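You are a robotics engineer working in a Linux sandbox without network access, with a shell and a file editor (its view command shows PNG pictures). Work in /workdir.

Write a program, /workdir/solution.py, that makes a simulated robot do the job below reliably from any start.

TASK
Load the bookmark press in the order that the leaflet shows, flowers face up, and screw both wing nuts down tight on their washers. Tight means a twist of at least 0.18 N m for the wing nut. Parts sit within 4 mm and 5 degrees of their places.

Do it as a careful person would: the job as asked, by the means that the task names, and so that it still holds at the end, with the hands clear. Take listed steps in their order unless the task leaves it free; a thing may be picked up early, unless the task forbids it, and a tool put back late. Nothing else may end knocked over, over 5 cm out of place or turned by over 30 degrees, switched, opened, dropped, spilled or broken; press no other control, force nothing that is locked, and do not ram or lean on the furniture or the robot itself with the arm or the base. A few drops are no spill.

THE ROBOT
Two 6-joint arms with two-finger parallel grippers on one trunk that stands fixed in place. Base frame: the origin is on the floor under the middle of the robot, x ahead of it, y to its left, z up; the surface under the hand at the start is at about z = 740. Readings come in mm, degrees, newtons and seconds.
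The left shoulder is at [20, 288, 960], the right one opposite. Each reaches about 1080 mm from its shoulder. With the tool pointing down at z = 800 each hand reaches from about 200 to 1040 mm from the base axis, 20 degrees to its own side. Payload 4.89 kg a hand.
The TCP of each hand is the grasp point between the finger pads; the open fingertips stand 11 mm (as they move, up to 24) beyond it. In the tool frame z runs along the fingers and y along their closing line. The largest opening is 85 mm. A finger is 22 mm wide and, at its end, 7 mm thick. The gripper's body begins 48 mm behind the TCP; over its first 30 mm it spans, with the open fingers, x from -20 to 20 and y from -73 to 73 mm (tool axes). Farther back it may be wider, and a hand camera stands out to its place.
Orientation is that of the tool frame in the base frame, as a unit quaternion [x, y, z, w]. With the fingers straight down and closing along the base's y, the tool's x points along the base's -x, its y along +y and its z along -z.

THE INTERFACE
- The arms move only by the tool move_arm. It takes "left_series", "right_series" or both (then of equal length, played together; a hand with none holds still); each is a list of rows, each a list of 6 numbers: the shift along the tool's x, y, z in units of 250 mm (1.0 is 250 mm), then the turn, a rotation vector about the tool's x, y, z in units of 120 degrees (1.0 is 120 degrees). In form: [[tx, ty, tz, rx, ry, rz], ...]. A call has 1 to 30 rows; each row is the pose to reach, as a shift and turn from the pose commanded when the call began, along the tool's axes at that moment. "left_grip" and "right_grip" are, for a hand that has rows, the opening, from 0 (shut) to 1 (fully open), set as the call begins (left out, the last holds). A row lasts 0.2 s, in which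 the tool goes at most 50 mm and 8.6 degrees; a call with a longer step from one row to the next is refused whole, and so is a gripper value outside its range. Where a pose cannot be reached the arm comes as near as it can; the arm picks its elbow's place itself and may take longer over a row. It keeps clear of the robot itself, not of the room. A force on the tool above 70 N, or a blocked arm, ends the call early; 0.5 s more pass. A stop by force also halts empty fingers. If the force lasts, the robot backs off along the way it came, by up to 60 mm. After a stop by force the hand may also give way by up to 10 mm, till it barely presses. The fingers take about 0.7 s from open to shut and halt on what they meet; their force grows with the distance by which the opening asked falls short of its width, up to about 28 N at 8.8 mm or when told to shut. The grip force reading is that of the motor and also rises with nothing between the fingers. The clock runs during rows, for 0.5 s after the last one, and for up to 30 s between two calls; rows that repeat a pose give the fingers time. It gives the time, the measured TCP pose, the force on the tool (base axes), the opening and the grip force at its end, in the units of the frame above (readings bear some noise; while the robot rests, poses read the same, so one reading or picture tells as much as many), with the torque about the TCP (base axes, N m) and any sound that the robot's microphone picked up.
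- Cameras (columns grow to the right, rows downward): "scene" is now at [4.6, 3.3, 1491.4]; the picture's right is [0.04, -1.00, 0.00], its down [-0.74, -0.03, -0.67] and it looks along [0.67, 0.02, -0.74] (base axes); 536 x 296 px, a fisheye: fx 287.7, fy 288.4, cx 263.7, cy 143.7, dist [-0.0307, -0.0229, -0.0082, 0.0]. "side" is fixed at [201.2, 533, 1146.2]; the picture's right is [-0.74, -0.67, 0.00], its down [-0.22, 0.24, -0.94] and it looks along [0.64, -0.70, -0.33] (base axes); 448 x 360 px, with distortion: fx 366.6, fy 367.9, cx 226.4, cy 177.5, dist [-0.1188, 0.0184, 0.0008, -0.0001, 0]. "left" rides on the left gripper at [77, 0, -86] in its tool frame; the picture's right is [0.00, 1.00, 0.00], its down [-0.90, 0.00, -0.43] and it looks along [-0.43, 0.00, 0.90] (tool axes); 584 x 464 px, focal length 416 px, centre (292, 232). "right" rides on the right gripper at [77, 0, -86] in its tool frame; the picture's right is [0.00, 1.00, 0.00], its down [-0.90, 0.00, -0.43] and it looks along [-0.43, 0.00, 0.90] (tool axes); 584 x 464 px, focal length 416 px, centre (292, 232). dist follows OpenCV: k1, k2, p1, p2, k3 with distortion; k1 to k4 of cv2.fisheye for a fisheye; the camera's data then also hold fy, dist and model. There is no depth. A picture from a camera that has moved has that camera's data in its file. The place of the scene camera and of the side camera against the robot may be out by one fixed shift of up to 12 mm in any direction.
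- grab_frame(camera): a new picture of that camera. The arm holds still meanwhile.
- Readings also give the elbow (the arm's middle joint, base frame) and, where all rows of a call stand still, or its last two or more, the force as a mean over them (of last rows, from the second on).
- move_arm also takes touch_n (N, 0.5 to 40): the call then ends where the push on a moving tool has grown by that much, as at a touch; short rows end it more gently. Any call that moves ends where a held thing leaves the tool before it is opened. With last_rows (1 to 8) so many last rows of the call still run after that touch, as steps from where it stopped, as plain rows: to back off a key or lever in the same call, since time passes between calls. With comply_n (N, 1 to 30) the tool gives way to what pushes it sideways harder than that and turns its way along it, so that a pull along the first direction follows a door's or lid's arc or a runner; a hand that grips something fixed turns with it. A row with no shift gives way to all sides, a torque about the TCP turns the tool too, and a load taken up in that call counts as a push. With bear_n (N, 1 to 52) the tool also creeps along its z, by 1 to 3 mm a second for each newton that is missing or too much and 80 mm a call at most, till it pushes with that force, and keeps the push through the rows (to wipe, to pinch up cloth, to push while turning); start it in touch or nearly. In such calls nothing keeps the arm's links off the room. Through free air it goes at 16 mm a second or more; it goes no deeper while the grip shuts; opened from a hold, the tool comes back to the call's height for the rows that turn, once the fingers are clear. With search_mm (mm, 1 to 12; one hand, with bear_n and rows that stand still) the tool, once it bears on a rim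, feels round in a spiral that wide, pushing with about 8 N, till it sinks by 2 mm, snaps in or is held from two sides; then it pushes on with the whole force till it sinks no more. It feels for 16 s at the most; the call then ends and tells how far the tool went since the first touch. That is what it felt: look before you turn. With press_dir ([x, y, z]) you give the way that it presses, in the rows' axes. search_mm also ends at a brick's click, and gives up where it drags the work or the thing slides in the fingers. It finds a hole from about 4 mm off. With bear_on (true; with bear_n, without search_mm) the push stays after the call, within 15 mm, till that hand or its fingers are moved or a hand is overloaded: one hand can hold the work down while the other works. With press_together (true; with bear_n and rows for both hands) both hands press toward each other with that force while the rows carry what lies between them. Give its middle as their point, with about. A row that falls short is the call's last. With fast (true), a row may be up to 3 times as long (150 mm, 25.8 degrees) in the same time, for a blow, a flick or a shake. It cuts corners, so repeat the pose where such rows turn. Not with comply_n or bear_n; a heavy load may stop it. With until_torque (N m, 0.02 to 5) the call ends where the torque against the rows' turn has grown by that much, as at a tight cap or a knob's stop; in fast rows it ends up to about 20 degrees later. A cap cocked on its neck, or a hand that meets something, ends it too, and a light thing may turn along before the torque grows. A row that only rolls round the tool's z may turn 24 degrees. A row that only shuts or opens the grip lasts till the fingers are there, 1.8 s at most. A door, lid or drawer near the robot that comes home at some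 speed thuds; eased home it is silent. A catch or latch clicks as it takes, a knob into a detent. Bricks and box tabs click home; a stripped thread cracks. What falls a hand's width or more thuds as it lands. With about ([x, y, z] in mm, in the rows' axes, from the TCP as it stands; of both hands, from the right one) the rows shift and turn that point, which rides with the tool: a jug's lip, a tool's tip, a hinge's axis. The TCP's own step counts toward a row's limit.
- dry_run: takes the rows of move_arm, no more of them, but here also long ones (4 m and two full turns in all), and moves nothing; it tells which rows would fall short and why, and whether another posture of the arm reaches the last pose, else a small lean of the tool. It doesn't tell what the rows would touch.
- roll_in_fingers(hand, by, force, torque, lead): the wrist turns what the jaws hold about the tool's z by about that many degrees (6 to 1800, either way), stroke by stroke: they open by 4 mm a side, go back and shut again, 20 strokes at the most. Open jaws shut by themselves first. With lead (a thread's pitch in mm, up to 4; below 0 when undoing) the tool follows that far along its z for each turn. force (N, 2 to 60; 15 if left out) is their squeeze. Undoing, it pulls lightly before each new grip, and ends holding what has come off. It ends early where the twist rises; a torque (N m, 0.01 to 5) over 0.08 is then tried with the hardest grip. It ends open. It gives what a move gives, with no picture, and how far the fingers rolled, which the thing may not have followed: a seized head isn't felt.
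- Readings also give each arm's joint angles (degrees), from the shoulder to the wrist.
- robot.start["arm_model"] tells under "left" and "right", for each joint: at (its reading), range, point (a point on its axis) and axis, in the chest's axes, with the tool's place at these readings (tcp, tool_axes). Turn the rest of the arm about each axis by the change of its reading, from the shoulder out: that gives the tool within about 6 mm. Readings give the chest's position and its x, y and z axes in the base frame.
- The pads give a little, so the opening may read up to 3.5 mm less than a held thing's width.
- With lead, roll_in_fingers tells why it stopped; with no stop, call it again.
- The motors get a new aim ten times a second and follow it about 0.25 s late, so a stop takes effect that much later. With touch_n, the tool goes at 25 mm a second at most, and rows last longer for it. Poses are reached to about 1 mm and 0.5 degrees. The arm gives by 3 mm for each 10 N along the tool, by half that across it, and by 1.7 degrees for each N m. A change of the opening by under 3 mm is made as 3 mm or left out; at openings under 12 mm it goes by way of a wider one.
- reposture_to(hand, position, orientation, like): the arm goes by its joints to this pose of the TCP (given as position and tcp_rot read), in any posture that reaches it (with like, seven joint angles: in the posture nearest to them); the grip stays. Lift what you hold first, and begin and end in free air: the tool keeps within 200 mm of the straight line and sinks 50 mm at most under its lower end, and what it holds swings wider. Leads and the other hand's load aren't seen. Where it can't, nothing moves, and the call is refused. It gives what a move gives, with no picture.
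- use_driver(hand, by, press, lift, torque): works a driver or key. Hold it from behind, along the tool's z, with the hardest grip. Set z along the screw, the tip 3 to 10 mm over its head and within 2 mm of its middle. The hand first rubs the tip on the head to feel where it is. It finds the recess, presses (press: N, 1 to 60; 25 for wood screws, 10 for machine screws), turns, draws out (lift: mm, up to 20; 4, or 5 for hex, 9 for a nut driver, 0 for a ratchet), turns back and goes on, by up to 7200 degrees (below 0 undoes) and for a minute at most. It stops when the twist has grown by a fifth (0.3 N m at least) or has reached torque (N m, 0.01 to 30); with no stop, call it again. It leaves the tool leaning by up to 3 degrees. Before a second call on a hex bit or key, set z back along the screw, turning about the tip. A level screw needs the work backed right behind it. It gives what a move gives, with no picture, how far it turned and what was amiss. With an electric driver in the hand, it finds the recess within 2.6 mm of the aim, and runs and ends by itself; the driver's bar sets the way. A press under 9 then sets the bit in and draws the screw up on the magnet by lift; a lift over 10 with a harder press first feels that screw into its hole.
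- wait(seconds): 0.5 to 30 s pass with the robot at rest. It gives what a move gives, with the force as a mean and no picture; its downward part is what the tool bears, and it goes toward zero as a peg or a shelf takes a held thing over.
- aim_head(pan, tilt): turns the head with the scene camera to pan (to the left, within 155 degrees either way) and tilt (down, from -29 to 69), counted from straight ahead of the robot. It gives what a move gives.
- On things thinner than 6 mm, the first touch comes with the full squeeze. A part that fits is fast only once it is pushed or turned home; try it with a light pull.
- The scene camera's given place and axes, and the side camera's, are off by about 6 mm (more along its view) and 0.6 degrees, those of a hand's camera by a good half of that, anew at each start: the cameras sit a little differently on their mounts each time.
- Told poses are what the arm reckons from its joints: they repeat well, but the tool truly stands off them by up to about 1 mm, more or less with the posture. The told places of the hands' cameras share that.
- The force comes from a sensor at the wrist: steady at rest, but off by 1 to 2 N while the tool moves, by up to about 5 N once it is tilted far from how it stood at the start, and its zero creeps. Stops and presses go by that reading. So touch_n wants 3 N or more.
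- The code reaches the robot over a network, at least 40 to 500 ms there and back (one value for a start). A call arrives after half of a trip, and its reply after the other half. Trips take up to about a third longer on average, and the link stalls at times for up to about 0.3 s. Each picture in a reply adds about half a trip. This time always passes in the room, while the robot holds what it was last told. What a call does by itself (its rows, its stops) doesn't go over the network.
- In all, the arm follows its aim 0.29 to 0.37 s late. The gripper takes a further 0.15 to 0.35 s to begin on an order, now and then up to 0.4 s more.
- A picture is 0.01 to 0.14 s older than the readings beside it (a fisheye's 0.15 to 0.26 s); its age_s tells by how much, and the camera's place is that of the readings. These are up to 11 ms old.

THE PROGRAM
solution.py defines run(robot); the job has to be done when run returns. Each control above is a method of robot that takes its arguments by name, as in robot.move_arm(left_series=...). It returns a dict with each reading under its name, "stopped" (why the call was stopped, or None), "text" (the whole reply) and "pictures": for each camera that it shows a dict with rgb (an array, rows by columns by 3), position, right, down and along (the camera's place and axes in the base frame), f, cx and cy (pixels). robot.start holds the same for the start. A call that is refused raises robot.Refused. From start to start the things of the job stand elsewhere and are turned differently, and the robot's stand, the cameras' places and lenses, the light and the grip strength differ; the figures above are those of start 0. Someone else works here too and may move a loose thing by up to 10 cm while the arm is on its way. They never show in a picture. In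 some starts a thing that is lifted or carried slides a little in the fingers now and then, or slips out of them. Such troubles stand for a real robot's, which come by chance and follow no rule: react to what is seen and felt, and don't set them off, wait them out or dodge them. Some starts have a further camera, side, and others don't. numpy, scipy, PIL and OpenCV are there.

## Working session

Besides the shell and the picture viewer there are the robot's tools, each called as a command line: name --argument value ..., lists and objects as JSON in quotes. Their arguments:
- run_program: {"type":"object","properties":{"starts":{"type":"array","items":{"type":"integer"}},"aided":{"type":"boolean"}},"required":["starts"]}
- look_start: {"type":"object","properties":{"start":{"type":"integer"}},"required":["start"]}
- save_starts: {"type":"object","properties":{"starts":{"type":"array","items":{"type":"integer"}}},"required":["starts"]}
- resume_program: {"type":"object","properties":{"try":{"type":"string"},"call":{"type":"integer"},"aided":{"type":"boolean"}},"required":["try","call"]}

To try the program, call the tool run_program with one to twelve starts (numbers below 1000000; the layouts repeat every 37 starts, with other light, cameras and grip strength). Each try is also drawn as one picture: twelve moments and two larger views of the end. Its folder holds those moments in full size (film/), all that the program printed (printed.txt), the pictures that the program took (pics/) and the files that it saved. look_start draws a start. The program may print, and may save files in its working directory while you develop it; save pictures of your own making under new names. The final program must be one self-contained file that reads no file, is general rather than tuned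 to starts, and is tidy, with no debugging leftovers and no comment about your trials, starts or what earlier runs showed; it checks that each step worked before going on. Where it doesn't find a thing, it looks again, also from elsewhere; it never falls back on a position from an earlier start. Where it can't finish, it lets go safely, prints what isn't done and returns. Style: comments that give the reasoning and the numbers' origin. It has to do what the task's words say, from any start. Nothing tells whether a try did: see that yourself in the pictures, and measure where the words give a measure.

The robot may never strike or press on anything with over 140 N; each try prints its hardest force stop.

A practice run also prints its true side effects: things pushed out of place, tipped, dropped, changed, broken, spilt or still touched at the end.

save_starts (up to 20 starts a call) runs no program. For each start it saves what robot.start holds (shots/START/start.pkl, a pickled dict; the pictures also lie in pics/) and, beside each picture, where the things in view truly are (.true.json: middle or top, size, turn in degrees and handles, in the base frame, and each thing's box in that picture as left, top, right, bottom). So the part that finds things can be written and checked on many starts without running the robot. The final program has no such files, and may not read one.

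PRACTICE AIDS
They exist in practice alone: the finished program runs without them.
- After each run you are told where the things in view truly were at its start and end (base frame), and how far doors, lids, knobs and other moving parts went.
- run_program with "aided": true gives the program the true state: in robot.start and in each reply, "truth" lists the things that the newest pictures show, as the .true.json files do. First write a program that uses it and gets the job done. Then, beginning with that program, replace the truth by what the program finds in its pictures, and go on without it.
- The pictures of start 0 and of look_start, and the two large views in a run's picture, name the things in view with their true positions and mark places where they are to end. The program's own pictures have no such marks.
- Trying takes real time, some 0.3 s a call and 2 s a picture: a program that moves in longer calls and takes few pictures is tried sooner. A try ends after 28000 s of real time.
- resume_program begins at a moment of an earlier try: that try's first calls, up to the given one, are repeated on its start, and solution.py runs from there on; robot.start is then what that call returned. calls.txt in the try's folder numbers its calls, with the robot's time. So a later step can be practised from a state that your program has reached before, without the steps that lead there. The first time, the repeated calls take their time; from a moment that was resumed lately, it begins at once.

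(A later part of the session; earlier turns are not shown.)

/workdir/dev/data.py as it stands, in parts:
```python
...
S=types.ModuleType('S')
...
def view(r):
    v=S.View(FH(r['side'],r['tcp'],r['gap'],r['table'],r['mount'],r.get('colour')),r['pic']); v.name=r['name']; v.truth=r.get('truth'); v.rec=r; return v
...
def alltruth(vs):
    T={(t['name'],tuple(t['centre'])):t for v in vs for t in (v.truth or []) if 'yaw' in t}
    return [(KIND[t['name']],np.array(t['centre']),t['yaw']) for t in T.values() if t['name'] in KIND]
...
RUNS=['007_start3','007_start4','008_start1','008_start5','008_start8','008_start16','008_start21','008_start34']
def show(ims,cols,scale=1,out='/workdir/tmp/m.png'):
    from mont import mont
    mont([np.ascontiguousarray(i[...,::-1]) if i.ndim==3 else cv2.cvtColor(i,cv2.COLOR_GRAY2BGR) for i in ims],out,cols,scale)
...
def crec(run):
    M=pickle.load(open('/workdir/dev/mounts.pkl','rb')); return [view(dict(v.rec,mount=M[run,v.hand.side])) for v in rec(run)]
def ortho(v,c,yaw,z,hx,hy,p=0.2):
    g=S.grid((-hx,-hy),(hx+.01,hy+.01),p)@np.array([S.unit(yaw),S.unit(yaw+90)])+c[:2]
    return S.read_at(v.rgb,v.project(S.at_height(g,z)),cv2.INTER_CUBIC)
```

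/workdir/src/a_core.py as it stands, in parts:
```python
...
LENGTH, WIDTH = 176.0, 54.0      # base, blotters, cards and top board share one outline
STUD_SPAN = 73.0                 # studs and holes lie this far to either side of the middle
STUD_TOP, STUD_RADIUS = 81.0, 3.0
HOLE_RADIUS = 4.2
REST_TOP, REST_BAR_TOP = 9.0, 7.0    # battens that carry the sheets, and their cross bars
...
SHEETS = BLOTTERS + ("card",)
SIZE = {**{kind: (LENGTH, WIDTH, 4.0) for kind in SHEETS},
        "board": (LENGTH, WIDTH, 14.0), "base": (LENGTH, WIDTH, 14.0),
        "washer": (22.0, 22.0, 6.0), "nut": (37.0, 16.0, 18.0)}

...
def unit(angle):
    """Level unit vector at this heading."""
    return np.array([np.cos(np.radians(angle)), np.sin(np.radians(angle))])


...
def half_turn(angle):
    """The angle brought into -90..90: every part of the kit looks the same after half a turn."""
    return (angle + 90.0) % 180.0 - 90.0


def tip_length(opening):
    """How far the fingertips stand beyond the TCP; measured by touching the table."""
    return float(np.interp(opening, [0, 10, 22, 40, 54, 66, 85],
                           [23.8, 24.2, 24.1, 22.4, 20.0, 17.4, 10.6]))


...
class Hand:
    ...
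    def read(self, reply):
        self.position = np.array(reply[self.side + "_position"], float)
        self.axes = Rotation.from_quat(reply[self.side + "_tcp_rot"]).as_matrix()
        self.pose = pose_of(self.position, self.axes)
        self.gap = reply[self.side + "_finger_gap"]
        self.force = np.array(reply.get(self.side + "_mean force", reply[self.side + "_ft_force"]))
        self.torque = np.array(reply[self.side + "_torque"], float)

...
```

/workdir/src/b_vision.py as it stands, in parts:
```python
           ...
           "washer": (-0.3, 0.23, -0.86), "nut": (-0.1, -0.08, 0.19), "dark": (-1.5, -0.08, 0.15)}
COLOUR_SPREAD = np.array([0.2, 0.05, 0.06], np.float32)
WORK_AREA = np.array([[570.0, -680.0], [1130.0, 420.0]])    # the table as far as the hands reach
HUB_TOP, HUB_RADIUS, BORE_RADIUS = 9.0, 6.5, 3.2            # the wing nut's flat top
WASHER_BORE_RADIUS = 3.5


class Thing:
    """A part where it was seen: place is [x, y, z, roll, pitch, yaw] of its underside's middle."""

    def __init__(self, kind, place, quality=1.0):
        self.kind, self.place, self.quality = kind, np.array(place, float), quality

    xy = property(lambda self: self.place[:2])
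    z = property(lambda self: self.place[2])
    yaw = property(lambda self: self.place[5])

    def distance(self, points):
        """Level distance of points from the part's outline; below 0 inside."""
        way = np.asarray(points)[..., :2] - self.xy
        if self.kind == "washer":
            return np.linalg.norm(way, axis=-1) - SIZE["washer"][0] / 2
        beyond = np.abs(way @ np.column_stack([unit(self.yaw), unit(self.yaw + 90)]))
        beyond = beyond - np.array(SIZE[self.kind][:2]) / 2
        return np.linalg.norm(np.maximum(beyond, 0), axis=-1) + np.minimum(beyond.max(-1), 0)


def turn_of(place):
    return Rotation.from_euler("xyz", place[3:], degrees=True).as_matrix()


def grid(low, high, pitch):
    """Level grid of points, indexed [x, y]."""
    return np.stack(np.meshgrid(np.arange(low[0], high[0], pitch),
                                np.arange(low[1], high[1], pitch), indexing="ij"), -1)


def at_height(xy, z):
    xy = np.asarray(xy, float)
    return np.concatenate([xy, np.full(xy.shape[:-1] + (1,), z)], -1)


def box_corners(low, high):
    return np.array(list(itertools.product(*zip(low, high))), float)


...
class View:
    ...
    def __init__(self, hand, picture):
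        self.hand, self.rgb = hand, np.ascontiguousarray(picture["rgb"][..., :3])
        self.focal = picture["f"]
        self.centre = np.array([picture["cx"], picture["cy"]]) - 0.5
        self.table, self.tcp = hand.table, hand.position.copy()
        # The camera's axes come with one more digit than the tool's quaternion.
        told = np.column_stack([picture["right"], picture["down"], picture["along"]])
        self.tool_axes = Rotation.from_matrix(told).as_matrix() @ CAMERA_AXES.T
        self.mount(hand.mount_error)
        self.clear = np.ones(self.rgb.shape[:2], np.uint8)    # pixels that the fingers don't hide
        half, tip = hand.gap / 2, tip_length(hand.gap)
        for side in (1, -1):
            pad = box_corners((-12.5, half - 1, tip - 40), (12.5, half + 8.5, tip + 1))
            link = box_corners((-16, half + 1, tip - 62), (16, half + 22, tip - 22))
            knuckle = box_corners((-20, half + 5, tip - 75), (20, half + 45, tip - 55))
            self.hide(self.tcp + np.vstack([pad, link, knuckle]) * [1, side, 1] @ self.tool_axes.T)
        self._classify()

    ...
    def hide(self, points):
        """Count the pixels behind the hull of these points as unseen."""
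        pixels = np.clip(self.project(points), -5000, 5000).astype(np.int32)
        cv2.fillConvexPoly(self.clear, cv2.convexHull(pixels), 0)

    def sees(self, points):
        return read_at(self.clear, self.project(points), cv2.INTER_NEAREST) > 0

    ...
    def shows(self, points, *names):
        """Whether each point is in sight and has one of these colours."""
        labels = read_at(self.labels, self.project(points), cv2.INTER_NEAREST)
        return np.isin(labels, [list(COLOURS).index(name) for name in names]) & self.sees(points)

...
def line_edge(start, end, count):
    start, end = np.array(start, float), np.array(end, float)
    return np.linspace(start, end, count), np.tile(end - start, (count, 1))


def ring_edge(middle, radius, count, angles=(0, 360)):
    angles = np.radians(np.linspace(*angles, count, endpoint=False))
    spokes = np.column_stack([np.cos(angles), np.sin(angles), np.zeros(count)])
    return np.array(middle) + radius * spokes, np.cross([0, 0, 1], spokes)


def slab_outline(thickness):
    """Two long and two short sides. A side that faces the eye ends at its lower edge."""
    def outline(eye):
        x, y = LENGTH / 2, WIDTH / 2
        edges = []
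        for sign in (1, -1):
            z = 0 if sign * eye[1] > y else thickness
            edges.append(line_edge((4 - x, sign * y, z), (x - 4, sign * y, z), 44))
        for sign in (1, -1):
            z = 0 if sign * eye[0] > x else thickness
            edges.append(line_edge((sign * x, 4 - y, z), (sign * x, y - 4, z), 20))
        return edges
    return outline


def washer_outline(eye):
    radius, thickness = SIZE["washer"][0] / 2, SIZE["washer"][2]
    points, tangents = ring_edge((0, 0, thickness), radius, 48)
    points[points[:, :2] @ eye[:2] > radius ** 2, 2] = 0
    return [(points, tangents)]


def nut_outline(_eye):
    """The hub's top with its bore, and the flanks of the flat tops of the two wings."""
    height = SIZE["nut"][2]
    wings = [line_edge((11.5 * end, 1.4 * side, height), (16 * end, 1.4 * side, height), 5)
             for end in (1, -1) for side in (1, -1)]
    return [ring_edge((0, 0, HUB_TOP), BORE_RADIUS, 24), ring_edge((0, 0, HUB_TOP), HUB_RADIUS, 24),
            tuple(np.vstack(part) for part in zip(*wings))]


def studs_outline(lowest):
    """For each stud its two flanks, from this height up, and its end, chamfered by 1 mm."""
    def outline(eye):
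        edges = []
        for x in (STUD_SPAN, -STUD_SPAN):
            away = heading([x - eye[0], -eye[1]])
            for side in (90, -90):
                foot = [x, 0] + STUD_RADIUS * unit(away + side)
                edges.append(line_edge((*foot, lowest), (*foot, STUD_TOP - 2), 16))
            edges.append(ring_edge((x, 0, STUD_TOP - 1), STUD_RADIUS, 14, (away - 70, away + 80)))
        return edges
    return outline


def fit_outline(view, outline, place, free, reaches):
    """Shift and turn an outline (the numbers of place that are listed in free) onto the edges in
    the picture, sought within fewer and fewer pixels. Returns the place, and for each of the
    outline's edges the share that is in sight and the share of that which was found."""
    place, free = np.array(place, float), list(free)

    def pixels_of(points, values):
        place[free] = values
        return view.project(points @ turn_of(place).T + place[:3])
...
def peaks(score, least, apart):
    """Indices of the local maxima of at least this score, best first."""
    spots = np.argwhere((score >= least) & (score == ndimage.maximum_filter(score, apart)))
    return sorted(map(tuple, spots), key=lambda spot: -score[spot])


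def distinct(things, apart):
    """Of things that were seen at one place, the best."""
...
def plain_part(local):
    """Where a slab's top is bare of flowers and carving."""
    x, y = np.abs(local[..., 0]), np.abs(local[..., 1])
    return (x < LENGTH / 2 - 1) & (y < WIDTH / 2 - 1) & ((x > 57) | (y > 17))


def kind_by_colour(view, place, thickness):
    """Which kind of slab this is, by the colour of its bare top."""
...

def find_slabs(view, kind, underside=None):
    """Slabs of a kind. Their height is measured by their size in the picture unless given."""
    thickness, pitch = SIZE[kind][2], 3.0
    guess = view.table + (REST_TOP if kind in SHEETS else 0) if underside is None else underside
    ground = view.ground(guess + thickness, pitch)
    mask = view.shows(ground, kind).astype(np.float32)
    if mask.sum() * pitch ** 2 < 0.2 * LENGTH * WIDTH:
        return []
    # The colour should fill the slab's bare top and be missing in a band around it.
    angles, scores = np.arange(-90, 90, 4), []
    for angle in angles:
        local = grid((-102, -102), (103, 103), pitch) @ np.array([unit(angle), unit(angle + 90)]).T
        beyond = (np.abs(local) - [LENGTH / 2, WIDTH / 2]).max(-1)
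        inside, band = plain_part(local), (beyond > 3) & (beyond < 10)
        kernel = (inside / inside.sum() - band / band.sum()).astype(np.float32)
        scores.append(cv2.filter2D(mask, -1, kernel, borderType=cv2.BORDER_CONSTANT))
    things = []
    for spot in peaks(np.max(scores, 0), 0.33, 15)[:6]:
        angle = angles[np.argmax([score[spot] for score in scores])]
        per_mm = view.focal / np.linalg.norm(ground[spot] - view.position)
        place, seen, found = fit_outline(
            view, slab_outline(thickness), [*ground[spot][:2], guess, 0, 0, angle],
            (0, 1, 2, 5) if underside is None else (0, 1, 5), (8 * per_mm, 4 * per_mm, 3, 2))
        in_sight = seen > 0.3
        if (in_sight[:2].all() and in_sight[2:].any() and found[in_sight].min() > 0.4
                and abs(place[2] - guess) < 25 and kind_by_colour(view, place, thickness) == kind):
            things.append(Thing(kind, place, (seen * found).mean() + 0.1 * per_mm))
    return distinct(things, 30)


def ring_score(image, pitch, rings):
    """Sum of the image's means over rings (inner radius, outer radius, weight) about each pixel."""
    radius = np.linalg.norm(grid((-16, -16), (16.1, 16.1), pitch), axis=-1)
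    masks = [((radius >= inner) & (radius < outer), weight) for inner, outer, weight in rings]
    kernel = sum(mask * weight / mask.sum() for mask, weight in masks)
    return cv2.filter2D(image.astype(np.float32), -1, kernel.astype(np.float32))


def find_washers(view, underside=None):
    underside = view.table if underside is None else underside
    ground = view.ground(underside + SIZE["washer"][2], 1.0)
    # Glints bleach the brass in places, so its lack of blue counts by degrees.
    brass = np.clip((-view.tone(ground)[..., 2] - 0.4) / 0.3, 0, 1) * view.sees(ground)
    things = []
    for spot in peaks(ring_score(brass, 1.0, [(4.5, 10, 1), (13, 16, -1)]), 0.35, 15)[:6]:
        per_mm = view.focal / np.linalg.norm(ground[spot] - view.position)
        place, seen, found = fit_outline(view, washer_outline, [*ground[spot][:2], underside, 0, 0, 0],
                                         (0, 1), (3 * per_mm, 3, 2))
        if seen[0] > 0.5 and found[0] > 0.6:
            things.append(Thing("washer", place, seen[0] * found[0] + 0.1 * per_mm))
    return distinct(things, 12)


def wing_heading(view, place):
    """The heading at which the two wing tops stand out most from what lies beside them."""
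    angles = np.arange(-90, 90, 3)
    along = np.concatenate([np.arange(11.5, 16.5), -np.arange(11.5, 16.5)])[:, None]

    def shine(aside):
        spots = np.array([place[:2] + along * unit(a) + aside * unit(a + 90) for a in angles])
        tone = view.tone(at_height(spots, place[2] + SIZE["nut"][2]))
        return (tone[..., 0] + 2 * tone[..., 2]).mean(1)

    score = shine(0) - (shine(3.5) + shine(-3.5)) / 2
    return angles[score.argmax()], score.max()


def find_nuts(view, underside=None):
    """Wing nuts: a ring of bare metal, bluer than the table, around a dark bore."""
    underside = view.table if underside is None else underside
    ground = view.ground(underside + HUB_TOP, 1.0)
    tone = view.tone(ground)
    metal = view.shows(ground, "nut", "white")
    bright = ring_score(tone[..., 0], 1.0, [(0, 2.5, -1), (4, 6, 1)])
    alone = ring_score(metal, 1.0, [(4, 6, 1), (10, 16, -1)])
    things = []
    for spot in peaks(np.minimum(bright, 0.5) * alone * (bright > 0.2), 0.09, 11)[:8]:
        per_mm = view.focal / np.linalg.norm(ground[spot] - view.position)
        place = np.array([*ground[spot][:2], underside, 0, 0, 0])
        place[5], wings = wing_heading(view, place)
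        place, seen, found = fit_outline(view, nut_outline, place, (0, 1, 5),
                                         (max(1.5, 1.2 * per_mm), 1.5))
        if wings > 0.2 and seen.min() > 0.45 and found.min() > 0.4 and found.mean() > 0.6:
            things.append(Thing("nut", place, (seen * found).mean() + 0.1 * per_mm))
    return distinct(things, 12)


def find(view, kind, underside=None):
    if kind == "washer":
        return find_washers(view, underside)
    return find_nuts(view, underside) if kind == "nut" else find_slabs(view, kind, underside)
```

View /workdir/tmp/m.png

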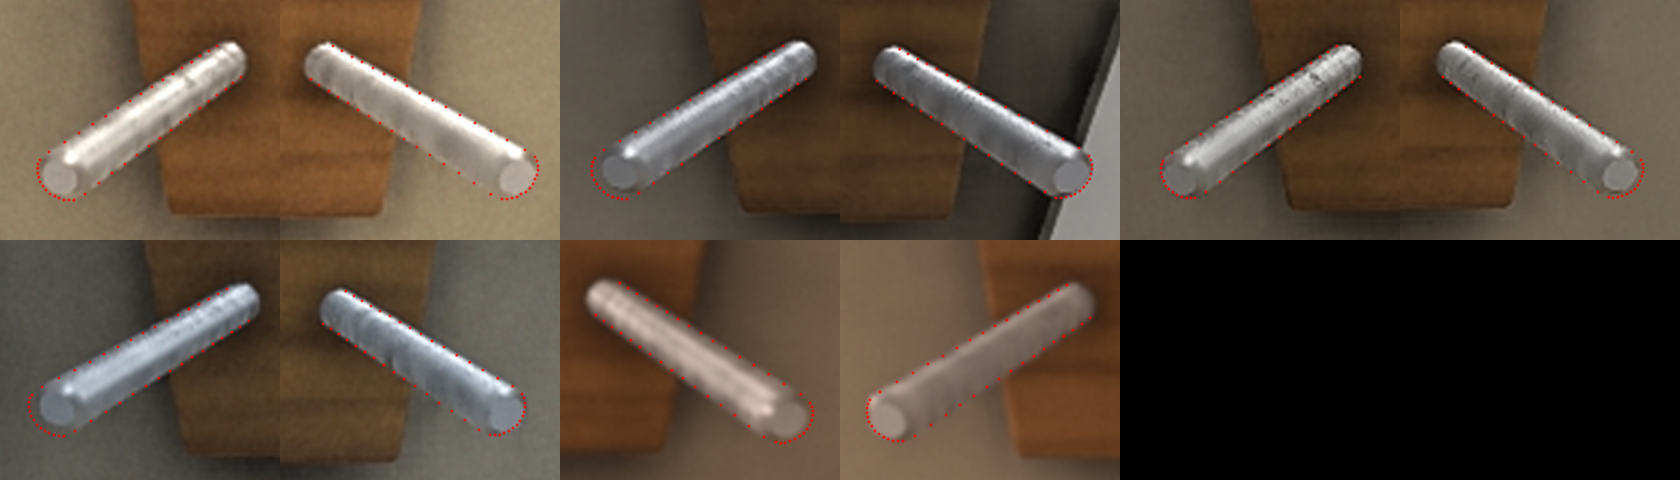

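```bash
cd /workdir
python - <<'E'
s=open('/workdir/src/b_vision.py').read()
old=s[s.index("class Thing:"):s.index("def turn_of")]
new='''class Thing:
    """A part where it was seen: place is [x, y, z, roll, pitch, yaw] of its underside's middle."""

    def __init__(self, kind, place, quality=1.0):
        self.kind, self.place, self.quality = kind, np.array(place, float), quality

    xy = property(lambda self: self.place[:2])
    z = property(lambda self: self.place[2])
    yaw = property(lambda self: self.place[5])
    top = property(lambda self: self.place[2] + SIZE[self.kind][2])

    def world(self, local):
        """Points that are given in the part's own frame."""
        return np.asarray(local, float) @ turn_of(self.place).T + self.place[:3]

    def corners(self, margin=0.0):
        length, width, height = SIZE[self.kind]
        half = np.array([length, width, 0]) / 2 + margin
        return self.world(box_corners(-half, half + [0, 0, height]))

    def distance(self, points):
        """Level distance of points from the part's outline; below 0 inside."""
        way = np.asarray(points)[..., :2] - self.xy
        if self.kind in ("washer", "stud"):
            return np.linalg.norm(way, axis=-1) - SIZE[self.kind][0] / 2
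        beyond = np.abs(way @ np.column_stack([unit(self.yaw), unit(self.yaw + 90)]))
        beyond = beyond - np.array(SIZE[self.kind][:2]) / 2
        return np.linalg.norm(np.maximum(beyond, 0), axis=-1) + np.minimum(beyond.max(-1), 0)

    def clearance(self, points):
        """How near these points come to the part, or to the space under it."""
        return np.hypot(np.maximum(self.distance(points), 0),
                        np.maximum(points[:, 2] - self.top, 0)).min()


'''
s=s.replace(old,new)
s=s.replace('''        half, tip = hand.gap / 2, tip_length(hand.gap)
        for side in (1, -1):
            pad = box_corners((-12.5, half - 1, tip - 40), (12.5, half + 8.5, tip + 1))
            link = box_corners((-16, half + 1, tip - 62), (16, half + 22, tip - 22))
            knuckle = box_corners((-20, half + 5, tip - 75), (20, half + 45, tip - 55))
            self.hide(self.tcp + np.vstack([pad, link, knuckle]) * [1, side, 1] @ self.tool_axes.T)
''','''        half, tip = hand.gap / 2, tip_length(hand.gap)
        pad = box_corners((-12, half - 1, tip - 40), (12, half + 8.5, tip + 1))
        link = box_corners((-16, half + 1, tip - 62), (16, half + 22, tip - 30))
        knuckle = box_corners((-20, half + 5, tip - 75), (20, half + 45, tip - 55))
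        for side in (1, -1):
            self.hide(self.tcp + np.vstack([pad, link, knuckle]) * [1, side, 1] @ self.tool_axes.T)
''')
old=s[s.index("def slab_outline"):s.index("def washer_outline")]
new='''def slab_outline(thickness, holes=False):
    """Two long and two short sides, then the holes. A side that faces the eye ends at its lower
    edge."""
    def outline(eye):
        x, y = LENGTH / 2, WIDTH / 2
        edges = []
        for sign in (1, -1):
            z = 0 if sign * eye[1] > y else thickness
            edges.append(line_edge((4 - x, sign * y, z), (x - 4, sign * y, z), 44))
        for sign in (1, -1):
            z = 0 if sign * eye[0] > x else thickness
            edges.append(line_edge((sign * x, 4 - y, z), (sign * x, y - 4, z), 20))
        for sign in (1, -1) if holes else ():
            edges.append(ring_edge((sign * STUD_SPAN, 0, thickness), HOLE_RADIUS, 20))
        return edges
    return outline


'''
s=s.replace(old,new)
old=s[s.index("def studs_outline"):s.index("def fit_outline")]
new='''def stud_outline(_eye):
    """A stud's flat end. Its chamfer and flanks mirror the table, and often don't show."""
    return [ring_edge((0, 0, STUD_TOP), STUD_END_RADIUS, 24)]


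'''
s=s.replace(old,new)
old=s[s.index("def find_slabs"):s.index("def ring_score")]
new='''def holes_show(view, slab):
    """Whether a hole is in sight, and all those in sight are dark against the slab."""
    verdicts = []
    for x in (STUD_SPAN, -STUD_SPAN):
        inner, outer = (slab.world(ring_edge((x, 0, SIZE[slab.kind][2]), radius, 12)[0])
                        for radius in (1.5, 8))
        if view.sees(outer).all():
            verdicts.append(np.median(view.tone(outer)[:, 0]) - view.tone(inner)[:, 0].mean() > 0.4)
    return bool(verdicts) and all(verdicts)


def studs_show(view, slab):
    """Whether bare metal stands out of this slab at both holes."""
    for x in (STUD_SPAN, -STUD_SPAN):
        height = min(view.table + STUD_TOP - slab.top, 20)
        shank = slab.world(line_edge((x, 0, 0), (x, 0, height), 9)[0] + [0, 0, SIZE[slab.kind][2]])
        if not view.sees(shank).all():
            return False
        if view.shows(shank, "nut", "white", "table", "shade").mean() < 0.5:
            return False
    return True


def find_slabs(view, kind, underside):
    """Slabs of a kind that lie level at about this height. Their size in the picture tells the
    height itself."""
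    thickness, pitch = SIZE[kind][2], 3.0
    ground = view.ground(underside + thickness, pitch)
    mask = view.shows(ground, kind).astype(np.float32)
    if mask.sum() * pitch ** 2 < 0.2 * LENGTH * WIDTH:
        return []
    # The colour should fill the slab's bare top and be missing in a band around it.
    angles, scores = np.arange(-90, 90, 4), []
    for angle in angles:
        local = grid((-102, -102), (103, 103), pitch) @ np.array([unit(angle), unit(angle + 90)]).T
        beyond = (np.abs(local) - [LENGTH / 2, WIDTH / 2]).max(-1)
        inside, band = plain_part(local), (beyond > 3) & (beyond < 10)
        kernel = (inside / inside.sum() - band / band.sum()).astype(np.float32)
        scores.append(cv2.filter2D(mask, -1, kernel, borderType=cv2.BORDER_CONSTANT))
    things = []
    for spot in peaks(np.max(scores, 0), 0.33, 15)[:6]:
        angle = angles[np.argmax([score[spot] for score in scores])]
        per_mm = view.focal / np.linalg.norm(ground[spot] - view.position)
        place, seen, found = fit_outline(
            view, slab_outline(thickness), [*ground[spot][:2], underside, 0, 0, angle],
            (0, 1, 2, 5), (8 * per_mm, 4 * per_mm, 3, 2))
        in_sight = seen > 0.3
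        if (in_sight[:2].all() and in_sight[2:].any() and found[in_sight].min() > 0.4
                and abs(place[2] - underside) < 25
                and kind_by_colour(view, place, thickness) == kind):
            things.append(Thing(kind, place, (seen * found).mean() + 0.1 * per_mm))
    return distinct(things, 30)


'''
s=s.replace(old,new)
old=s[s.index("def find_washers"):s.index("def wing_heading")]
new='''def find_washers(view, underside):
    """Washers: a ring of brass around a darker bore."""
    ground = view.ground(underside + SIZE["washer"][2], 1.0)
    tone = view.tone(ground)
    # Glints bleach the brass in places, so its lack of blue counts by degrees.
    brass = np.clip((-tone[..., 2] - 0.35) / 0.3, 0, 1) * view.sees(ground)
    bore = ring_score(tone[..., 0], 1.0, [(0, 2.5, -1), (5.5, 9, 1)])
    things = []
    for spot in peaks(ring_score(brass, 1.0, [(4.5, 10, 1), (13, 16, -1)]), 0.35, 15)[:8]:
        per_mm = view.focal / np.linalg.norm(ground[spot] - view.position)
        place, seen, found = fit_outline(view, washer_outline, [*ground[spot][:2], underside, 0, 0, 0],
                                         (0, 1), (3 * per_mm, 3, 2))
        middle = np.clip(np.rint(place[:2] - ground[0, 0, :2]), 0, np.array(bore.shape) - 1)
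        if seen[0] > 0.5 and found[0] > 0.6 and bore[tuple(middle.astype(int))] > 0.25:
            things.append(Thing("washer", place, seen[0] * found[0] + 0.1 * per_mm))
    return distinct(things, 12)


'''
s=s.replace(old,new)
s=s.replace('''def find_nuts(view, underside=None):
    """Wing nuts: a ring of bare metal, bluer than the table, around a dark bore."""
    underside = view.table if underside is None else underside
''','''def find_nuts(view, underside):
    """Wing nuts: a ring of bare metal, bluer than the table, around a dark bore."""
''')
old=s[s.index("def find(view"):]
new='''def find_loose(view, kind):
    """The parts of a kind that lie about, on the table or on the rests."""
    if kind in ("washer", "nut"):
        return (find_washers if kind == "washer" else find_nuts)(view, view.table)
    slabs = find_slabs(view, kind, view.table + (REST_TOP if kind in SHEETS else 0))
    return [slab for slab in slabs if holes_show(view, slab)]
'''
s=s.replace(old,new)
s=s.replace("WASHER_BORE_RADIUS = 3.5\n","STUD_END_RADIUS = 2.1\n")
open('/workdir/src/b_vision.py','w').write(s)
s=open('/workdir/src/a_core.py').read()
s=s.replace('''        "washer": (22.0, 22.0, 6.0), "nut": (37.0, 16.0, 18.0)}''','''        "washer": (22.0, 22.0, 6.0), "nut": (37.0, 16.0, 18.0), "stud": (6.0, 6.0, STUD_TOP)}''')
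s=s.replace("STUD_TOP, STUD_RADIUS = 81.0, 3.0","STUD_TOP = 81.0")
open('/workdir/src/a_core.py','w').write(s)
E
cd dev; cat > t4.py <<'E'
from data import *
import time
groups=[(r,crec(r)) for r in RUNS[2:]]
err={};miss={};tot={};t0=time.time();nv=0
KINDS=[k for k in S.SIZE if k!='stud']
for g,vs in groups:
    T=alltruth(vs); col={}
    for i,v in enumerate(vs):
        if v.name in('leaflet',): continue
        nv+=1
        for k in KINDS:
            F=S.find_loose(v,k) if k!='base' else [f for f in S.find_slabs(v,k,740) if S.studs_show(v,f)]; Tk=[t for t in T if t[0]==k]; hit=set()
            for f in F:
                d=[np.linalg.norm(f.xy-t[1][:2]) for t in Tk]
                if not d or min(d)>4: print('FALSE',g,i,v.name,k,f.place,round(f.quality,2)); continue
                j=int(np.argmin(d)); hit.add(j); t=Tk[j]
                err.setdefault(k,[]).append([*(f.xy-t[1][:2]),f.z-(749 if k in S.SHEETS else 740),0 if k=='washer' else S.half_turn(f.yaw-t[2])])
            for j,t in enumerate(Tk):
                s=S.SIZE[k]; P=np.array([[*(t[1][:2]+a*s[0]/2*S.unit(t[2])+b*s[1]/2*S.unit(t[2]+90)),750] for a in(-1.1,0,1.1) for b in(-1.1,1.1)])
                if v.sees(P).all() and np.linalg.norm(t[1]-v.position)<480:
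                    tot[k]=tot.get(k,0)+1
                    if j not in hit: miss.setdefault(k,[]).append((g[4:],i,int(np.linalg.norm(t[1]-v.position))))
print((time.time()-t0)/nv)
for k in KINDS: e=np.array(err[k]); print(k,len(e),'mean',e.mean(0),'sd',e.std(0),'max',np.abs(e).max(0),'missed',len(miss.get(k,[])),'/',tot[k],miss.get(k,[])[:8])
E
python t4.py | tail -40
```

```text
FALSE 008_start1 2 survey card [991.74 112.03 740.48   0.     0.   -89.68] 0.51
FALSE 008_start1 11 survey card [984.51 113.28 746.03   0.     0.   -90.  ] 0.68
FALSE 008_start1 12 survey card [815.61 109.78 744.83   0.     0.   -87.74] 0.57
FALSE 008_start5 2 survey card [933.78 107.63 742.34   0.     0.   -91.08] 0.5
FALSE 008_start5 4 cal card [775.08 103.75 733.48   0.     0.   -88.9 ] 0.72
FALSE 008_start5 5 cal green [673.9  149.21 747.83   0.     0.   -90.91] 0.75
FALSE 008_start8 1 survey board [ 949.85 -159.16  715.94    0.      0.    -87.26] 0.5
FALSE 008_start8 6 cal green [682.02  16.18 748.78   0.     0.   -93.28] 0.7
FALSE 008_start8 12 survey card [771.98  61.77 743.98   0.     0.   -91.25] 0.7
FALSE 008_start8 14 cal card [ 765.47 -464.85  731.86    0.      0.    -83.67] 0.71
FALSE 008_start16 2 survey card [930.17 122.26 743.54   0.     0.    79.08] 0.53
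FALSE 008_start16 12 survey white [844.79 137.43 745.5    0.     0.    80.98] 0.54
FALSE 008_start16 12 survey card [ 923.43 -341.71  744.17    0.      0.    -87.92] 0.51
FALSE 008_start16 26 top board white [840.39 143.61 742.82   0.     0.    80.96] 0.6
FALSE 008_start21 1 survey board [929.34 -81.79 718.74   0.     0.   -86.47] 0.71
FALSE 008_start21 2 survey card [761.   154.05 742.19   0.     0.   -88.18] 0.75
FALSE 008_start21 2 survey card [ 750.52 -308.14  743.77    0.      0.    -94.51] 0.59
FALSE 008_start21 9 survey card [ 922.59 -319.83  743.77    0.      0.     83.51] 0.69
FALSE 008_start21 12 survey card [ 922.14 -322.02  743.38    0.      0.     83.55] 0.58
FALSE 008_start21 12 survey nut [843.03  -8.64 740.     0.     0.    53.54] 0.59
FALSE 008_start21 20 base card [ 918.29 -325.86  746.95    0.      0.     83.67] 0.59
FALSE 008_start21 25 wing nut board [924.35 -69.55 732.19   0.     0.   -86.5 ] 0.75
FALSE 008_start34 6 cal green [688.28  64.63 748.45   0.     0.   -89.  ] 0.71
0.8920024633407593
white 30 mean [ 0.41  0.47 -0.79 -0.06] sd [1.   0.91 1.4  0.27] max [2.74 3.47 4.19 0.58] missed 0 / 10 []
pink 50 mean [ 0.04  0.03 -0.16 -0.05] sd [0.46 0.66 0.73 0.27] max [1.82 2.85 3.47 0.56] missed 0 / 15 []
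blue 28 mean [ 0.38 -0.67 -0.9  -0.08] sd [1.04 0.92 1.47 0.29] max [2.48 3.08 4.96 0.6 ] missed 0 / 8 []
green 50 mean [-0.21  0.2  -0.35  0.02] sd [0.39 0.61 0.46 0.23] max [0.95 2.96 1.95 0.41] missed 0 / 10 []
card 85 mean [ 0.65  0.14 -1.35 -0.01] sd [0.88 1.11 1.07 0.25] max [3.42 3.7  5.04 0.54] missed 1 / 37 [('start8', 0, 390)]
board 35 mean [ 0.72 -0.32 -1.11 -0.15] sd [0.99 1.01 1.44 0.25] max [3.5  2.48 4.66 0.56] missed 2 / 17 [('start8', 11, 374), ('start21', 11, 373)]
base 28 mean [ 0.24  0.04 -0.06  0.04] sd [0.6  0.56 0.51 0.32] max [1.7  1.1  1.21 0.54] missed 0 / 20 []
washer 54 mean [-0.34  0.03  0.    0.  ] sd [0.54 0.77 0.   0.  ] max [1.37 3.23 0.   0.  ] missed 27 / 70 [('start1', 9, 423), ('start1', 25, 228), ('start5', 4, 304), ('start5', 13, 334), ('start5', 20, 277), ('start5', 22, 254), ('start5', 24, 211), ('start5', 25, 219)]
nut 91 mean [-0.17 -0.23  0.   -0.85] sd [0.44 0.56 0.   8.37] max [ 1.87  1.17  0.   80.1 ] missed 0 / 75 []
```

```bash
cd /workdir/dev; cat > t5.py <<'E'
from data import *
ims=[]
for r in RUNS[2:]:
    vs=crec(r); T=[t for t in alltruth(vs) if t[0]=='washer']
    for i,v in enumerate(vs):
        F=S.find_loose(v,'washer')
        for t in T:
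            d=np.linalg.norm(t[1]-v.position)
            if d<480 and v.sees(S.ring_edge(t[1],13,8)[0]).all() and not any(np.linalg.norm(f.xy-t[1][:2])<4 for f in F) and len(ims)<24:
                per=416/d
                p,seen,found=S.fit_outline(v,S.washer_outline,[*t[1][:2],740,0,0,0],(0,1),(3*per,3,2))
                tn=lambda rad:v.tone(S.ring_edge((*p[:2],746),rad,12)[0]).mean(0)
                print(r,i,int(d),(p[:2]-t[1][:2]),found,tn(1.5),tn(7))
                o=ortho(v,t[1],0,746,16,16,.2); ims.append(o)
show(ims,8)
E
python t5.py
```

```text
008_start1 9 423 [0.56 1.57] [0.71] [-1.47  0.32 -1.12] [-0.05  0.22 -0.95]
008_start1 16 239 [0.14 1.36] [0.48] [-1.75  0.39 -1.25] [-0.27  0.23 -0.92]
008_start1 25 228 [-0.89  0.34] [0.52] [-1.96  0.24 -0.8 ] [-0.03  0.22 -1.  ]
008_start5 4 304 [0.07 1.23] [0.54] [-1.77  0.25 -0.74] [-0.32  0.24 -0.99]
008_start5 13 334 [-0.45 -0.28] [0.52] [-1.61  0.32 -1.17] [-0.07  0.22 -0.99]
008_start5 20 277 [0.38 0.55] [0.54] [-2.34  0.42 -0.66] [-0.21  0.24 -1.01]
008_start5 22 254 [-0.46 -0.13] [0.52] [-1.88  0.34 -0.93] [-0.16  0.24 -1.03]
008_start5 24 211 [0.   0.43] [0.56] [-2.41  0.11 -0.24] [-0.36  0.25 -0.99]
008_start5 25 219 [-0.71  0.12] [0.54] [-2.33  0.21 -0.36] [-0.19  0.24 -1.02]
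008_start8 0 436 [-1.45  0.89] [0.52] [-1.71  0.52 -0.89] [-0.05  0.37 -1.22]
008_start8 2 403 [-1.17  0.76] [0.58] [-2.09  0.45 -0.6 ] [-0.15  0.25 -1.04]
008_start8 4 312 [-1.57  0.5 ] [0.52] [-1.72  0.34 -0.87] [-0.05  0.24 -1.02]
008_start8 8 247 [-0.96  0.72] [0.54] [-1.97  0.44 -0.69] [-0.27  0.25 -1.  ]
008_start8 20 249 [0.05 0.18] [0.52] [-2.32  0.13 -0.12] [ 0.08  0.23 -0.97]
008_start8 20 261 [0.28 0.95] [0.54] [-2.16  0.2  -0.36] [-0.15  0.23 -0.98]
008_start8 22 225 [-0.45  1.39] [0.54] [-1.86  0.21 -0.51] [-0.06  0.24 -0.99]
008_start8 23 207 [-0.36 -0.52] [0.52] [-2.22  0.16 -0.23] [-0.06  0.24 -1.  ]
008_start8 24 212 [-0.31  0.26] [0.54] [-2.07  0.13 -0.24] [-0.02  0.24 -1.  ]
008_start16 4 326 [-0.29  0.73] [0.54] [-1.73  0.39 -0.94] [-0.19  0.24 -1.05]
008_start16 23 193 [-0.34 -1.04] [0.56] [-1.99  0.16 -0.38] [-0.02  0.23 -1.03]
008_start16 26 251 [1.28 0.1 ] [0.52] [-1.16  0.25 -0.61] [ 0.05  0.21 -0.92]
008_start21 2 407 [-0.78 -0.84] [0.56] [-1.81  0.3  -0.74] [-0.09  0.24 -0.98]
008_start21 12 446 [-0.78 -1.44] [0.54] [-1.7   0.41 -1.09] [ 0.03  0.22 -0.97]
008_start21 13 275 [-0.51 -0.79] [0.56] [-2.28  0.21 -0.36] [-0.14  0.24 -0.99]
```

View /workdir/tmp/m.png

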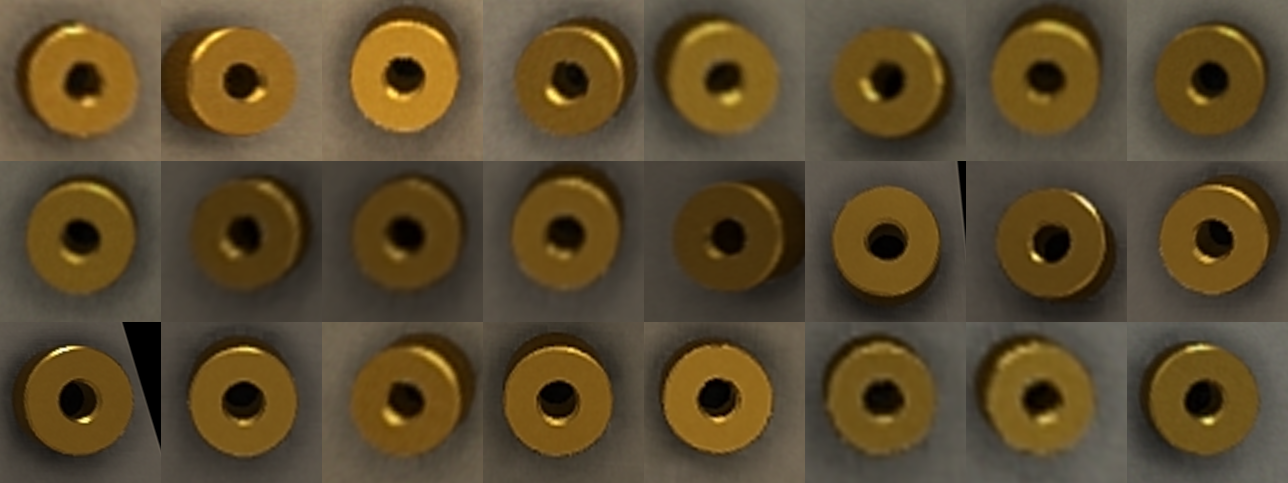

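```bash
cd /workdir; python - <<'E'
s=open('/workdir/src/b_vision.py').read()
old=s[s.index("def slab_outline"):s.index("def nut_outline")]
new='''def slab_outline(thickness, holes=False):
    """Two long and two short sides, then the holes."""
    def outline(eye):
        x, y, z = LENGTH / 2 - RIM, WIDTH / 2 - RIM, thickness
        edges = [line_edge((4 - x, side, z), (x - 4, side, z), 44) for side in (y, -y)]
        edges += [line_edge((end, 4 - y, z), (end, y - 4, z), 20) for end in (x, -x)]
        for sign in (1, -1) if holes else ():
            edges.append(ring_edge((sign * STUD_SPAN, 0, thickness), HOLE_RADIUS, 20))
        return edges
    return outline
RIM=0.0

def washer_outline(eye):
    return [ring_edge((0, 0, SIZE["washer"][2]), 10.7, 48)]


'''
s=s.replace(old,new)
s=s.replace('''        if view.sees(outer).all():
            verdicts.append(np.median(view.tone(outer)[:, 0]) - view.tone(inner)[:, 0].mean() > 0.4)''','''        if view.sees(outer).all():
            darker = np.median(view.tone(outer)[:, 0]) - view.tone(inner)[:, 0].mean()
            verdicts.append(darker > 0.4 and view.shows(outer, *ALIKE.get(slab.kind, [slab.kind])).mean() > 0.8)''')
s=s.replace("COLOUR_SPREAD =",'''ALIKE = {"card": ("card", "board", "base"), "board": ("board", "card"), "base": ("base", "card"),
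         "white": ("white", "nut")}    # what light and shade may turn a colour into
COLOUR_SPREAD =''',1)
open('/workdir/src/b_vision.py','w').write(s)
E
cd dev; python t4.py | tail -32
```

```text
FALSE 008_start21 2 survey white [835.63 147.67 758.99   0.     0.   -88.18] 0.6
FALSE 008_start21 2 survey blue [ 825.6  -306.63  759.41    0.      0.    -94.43] 0.56
FALSE 008_start21 3 cal white [830.73 150.6  759.92   0.     0.   -88.18] 0.74
FALSE 008_start21 4 cal card [745.18 151.2  759.91   0.     0.   -88.21] 0.72
FALSE 008_start21 9 survey card [ 906.89 -320.58  761.55    0.      0.     83.51] 0.67
FALSE 008_start21 12 survey card [ 903.52 -317.74  763.29    0.      0.     83.52] 0.56
FALSE 008_start21 12 survey nut [843.03  -8.64 740.     0.     0.    53.54] 0.59
FALSE 008_start21 13 cal blue [ 819.75 -312.36  760.83    0.      0.    -94.56] 0.68
FALSE 008_start21 14 cal card [ 736.58 -302.85  759.99    0.      0.     85.46] 0.72
FALSE 008_start21 20 base card [ 915.27 -315.5   753.3     0.      0.     83.65] 0.59
FALSE 008_start34 3 cal white [844.68 114.57 760.9    0.     0.   -87.03] 0.75
FALSE 008_start34 4 cal card [759.13 113.62 760.67   0.     0.   -87.12] 0.65
FALSE 008_start34 11 survey card [938.7  114.72 756.87   0.     0.   -88.91] 0.6
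FALSE 008_start34 12 survey white [845.33 106.36 764.75   0.     0.   -87.13] 0.44
FALSE 008_start34 12 survey pink [ 685.72 -339.52  756.76    0.      0.     67.01] 0.78
FALSE 008_start34 12 survey card [768.5  108.58 756.3    0.     0.   -86.93] 0.53
FALSE 008_start34 13 cal blue [ 829.01 -401.52  763.23    0.      0.     68.98] 0.59
FALSE 008_start34 13 cal card [ 762.07 -372.79  755.23    0.      0.     69.01] 0.81
FALSE 008_start34 14 cal card [ 758.64 -371.92  757.81    0.      0.     68.95] 0.8
FALSE 008_start34 15 cal card [ 758.82 -375.5   754.98    0.      0.     68.96] 0.87
FALSE 008_start34 21 studs pink [ 688.78 -337.74  752.38    0.      0.     66.89] 0.59
FALSE 008_start34 24 wing nut board [ 920.74 -158.18  758.8     0.      0.     68.9 ] 0.62
0.8728618499560233
white 18 mean [-1.07 -0.59  1.32  0.02] sd [0.95 0.92 1.83 0.23] max [3.16 3.17 5.48 0.46] missed 3 / 10 [('start1', 0, 451), ('start5', 0, 414), ('start16', 0, 407)]
pink 38 mean [-0.3   0.35  0.68 -0.03] sd [0.69 0.81 1.68 0.29] max [2.79 2.98 6.2  0.53] missed 4 / 15 [('start8', 14, 283), ('start16', 14, 290), ('start16', 15, 160), ('start21', 15, 154)]
blue 17 mean [-0.97  0.11  0.49 -0.12] sd [0.68 0.96 0.67 0.34] max [2.61 3.09 1.8  1.05] missed 1 / 8 [('start5', 9, 421)]
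green 43 mean [-0.61 -0.23  0.34  0.02] sd [0.52 0.56 1.21 0.26] max [2.24 2.24 4.7  0.95] missed 0 / 10 []
card 61 mean [-0.86 -0.08  0.59 -0.04] sd [0.73 0.81 1.3  0.3 ] max [2.44 3.14 5.13 1.08] missed 5 / 37 [('start1', 9, 467), ('start5', 9, 471), ('start8', 0, 390), ('start8', 3, 280), ('start16', 0, 458)]
board 36 mean [-0.25 -0.29 -0.3  -0.18] sd [0.64 0.7  0.86 0.26] max [2.11 1.86 2.83 0.54] missed 1 / 17 [('start34', 11, 371)]
base 21 mean [-0.35 -0.11  0.66  0.03] sd [0.76 0.66 0.94 0.32] max [2.74 1.41 3.72 0.53] missed 6 / 20 [('start1', 2, 377), ('start1', 12, 367), ('start5', 2, 381), ('start5', 12, 397), ('start8', 12, 391), ('start16', 2, 357)]
washer 85 mean [-0.59  0.03  0.    0.  ] sd [0.54 0.83 0.   0.  ] max [2.1  3.01 0.   0.  ] missed 0 / 70 []
nut 91 mean [-0.17 -0.23  0.   -0.85] sd [0.44 0.56 0.   8.37] max [ 1.87  1.17  0.   80.1 ] missed 0 / 75 []
```

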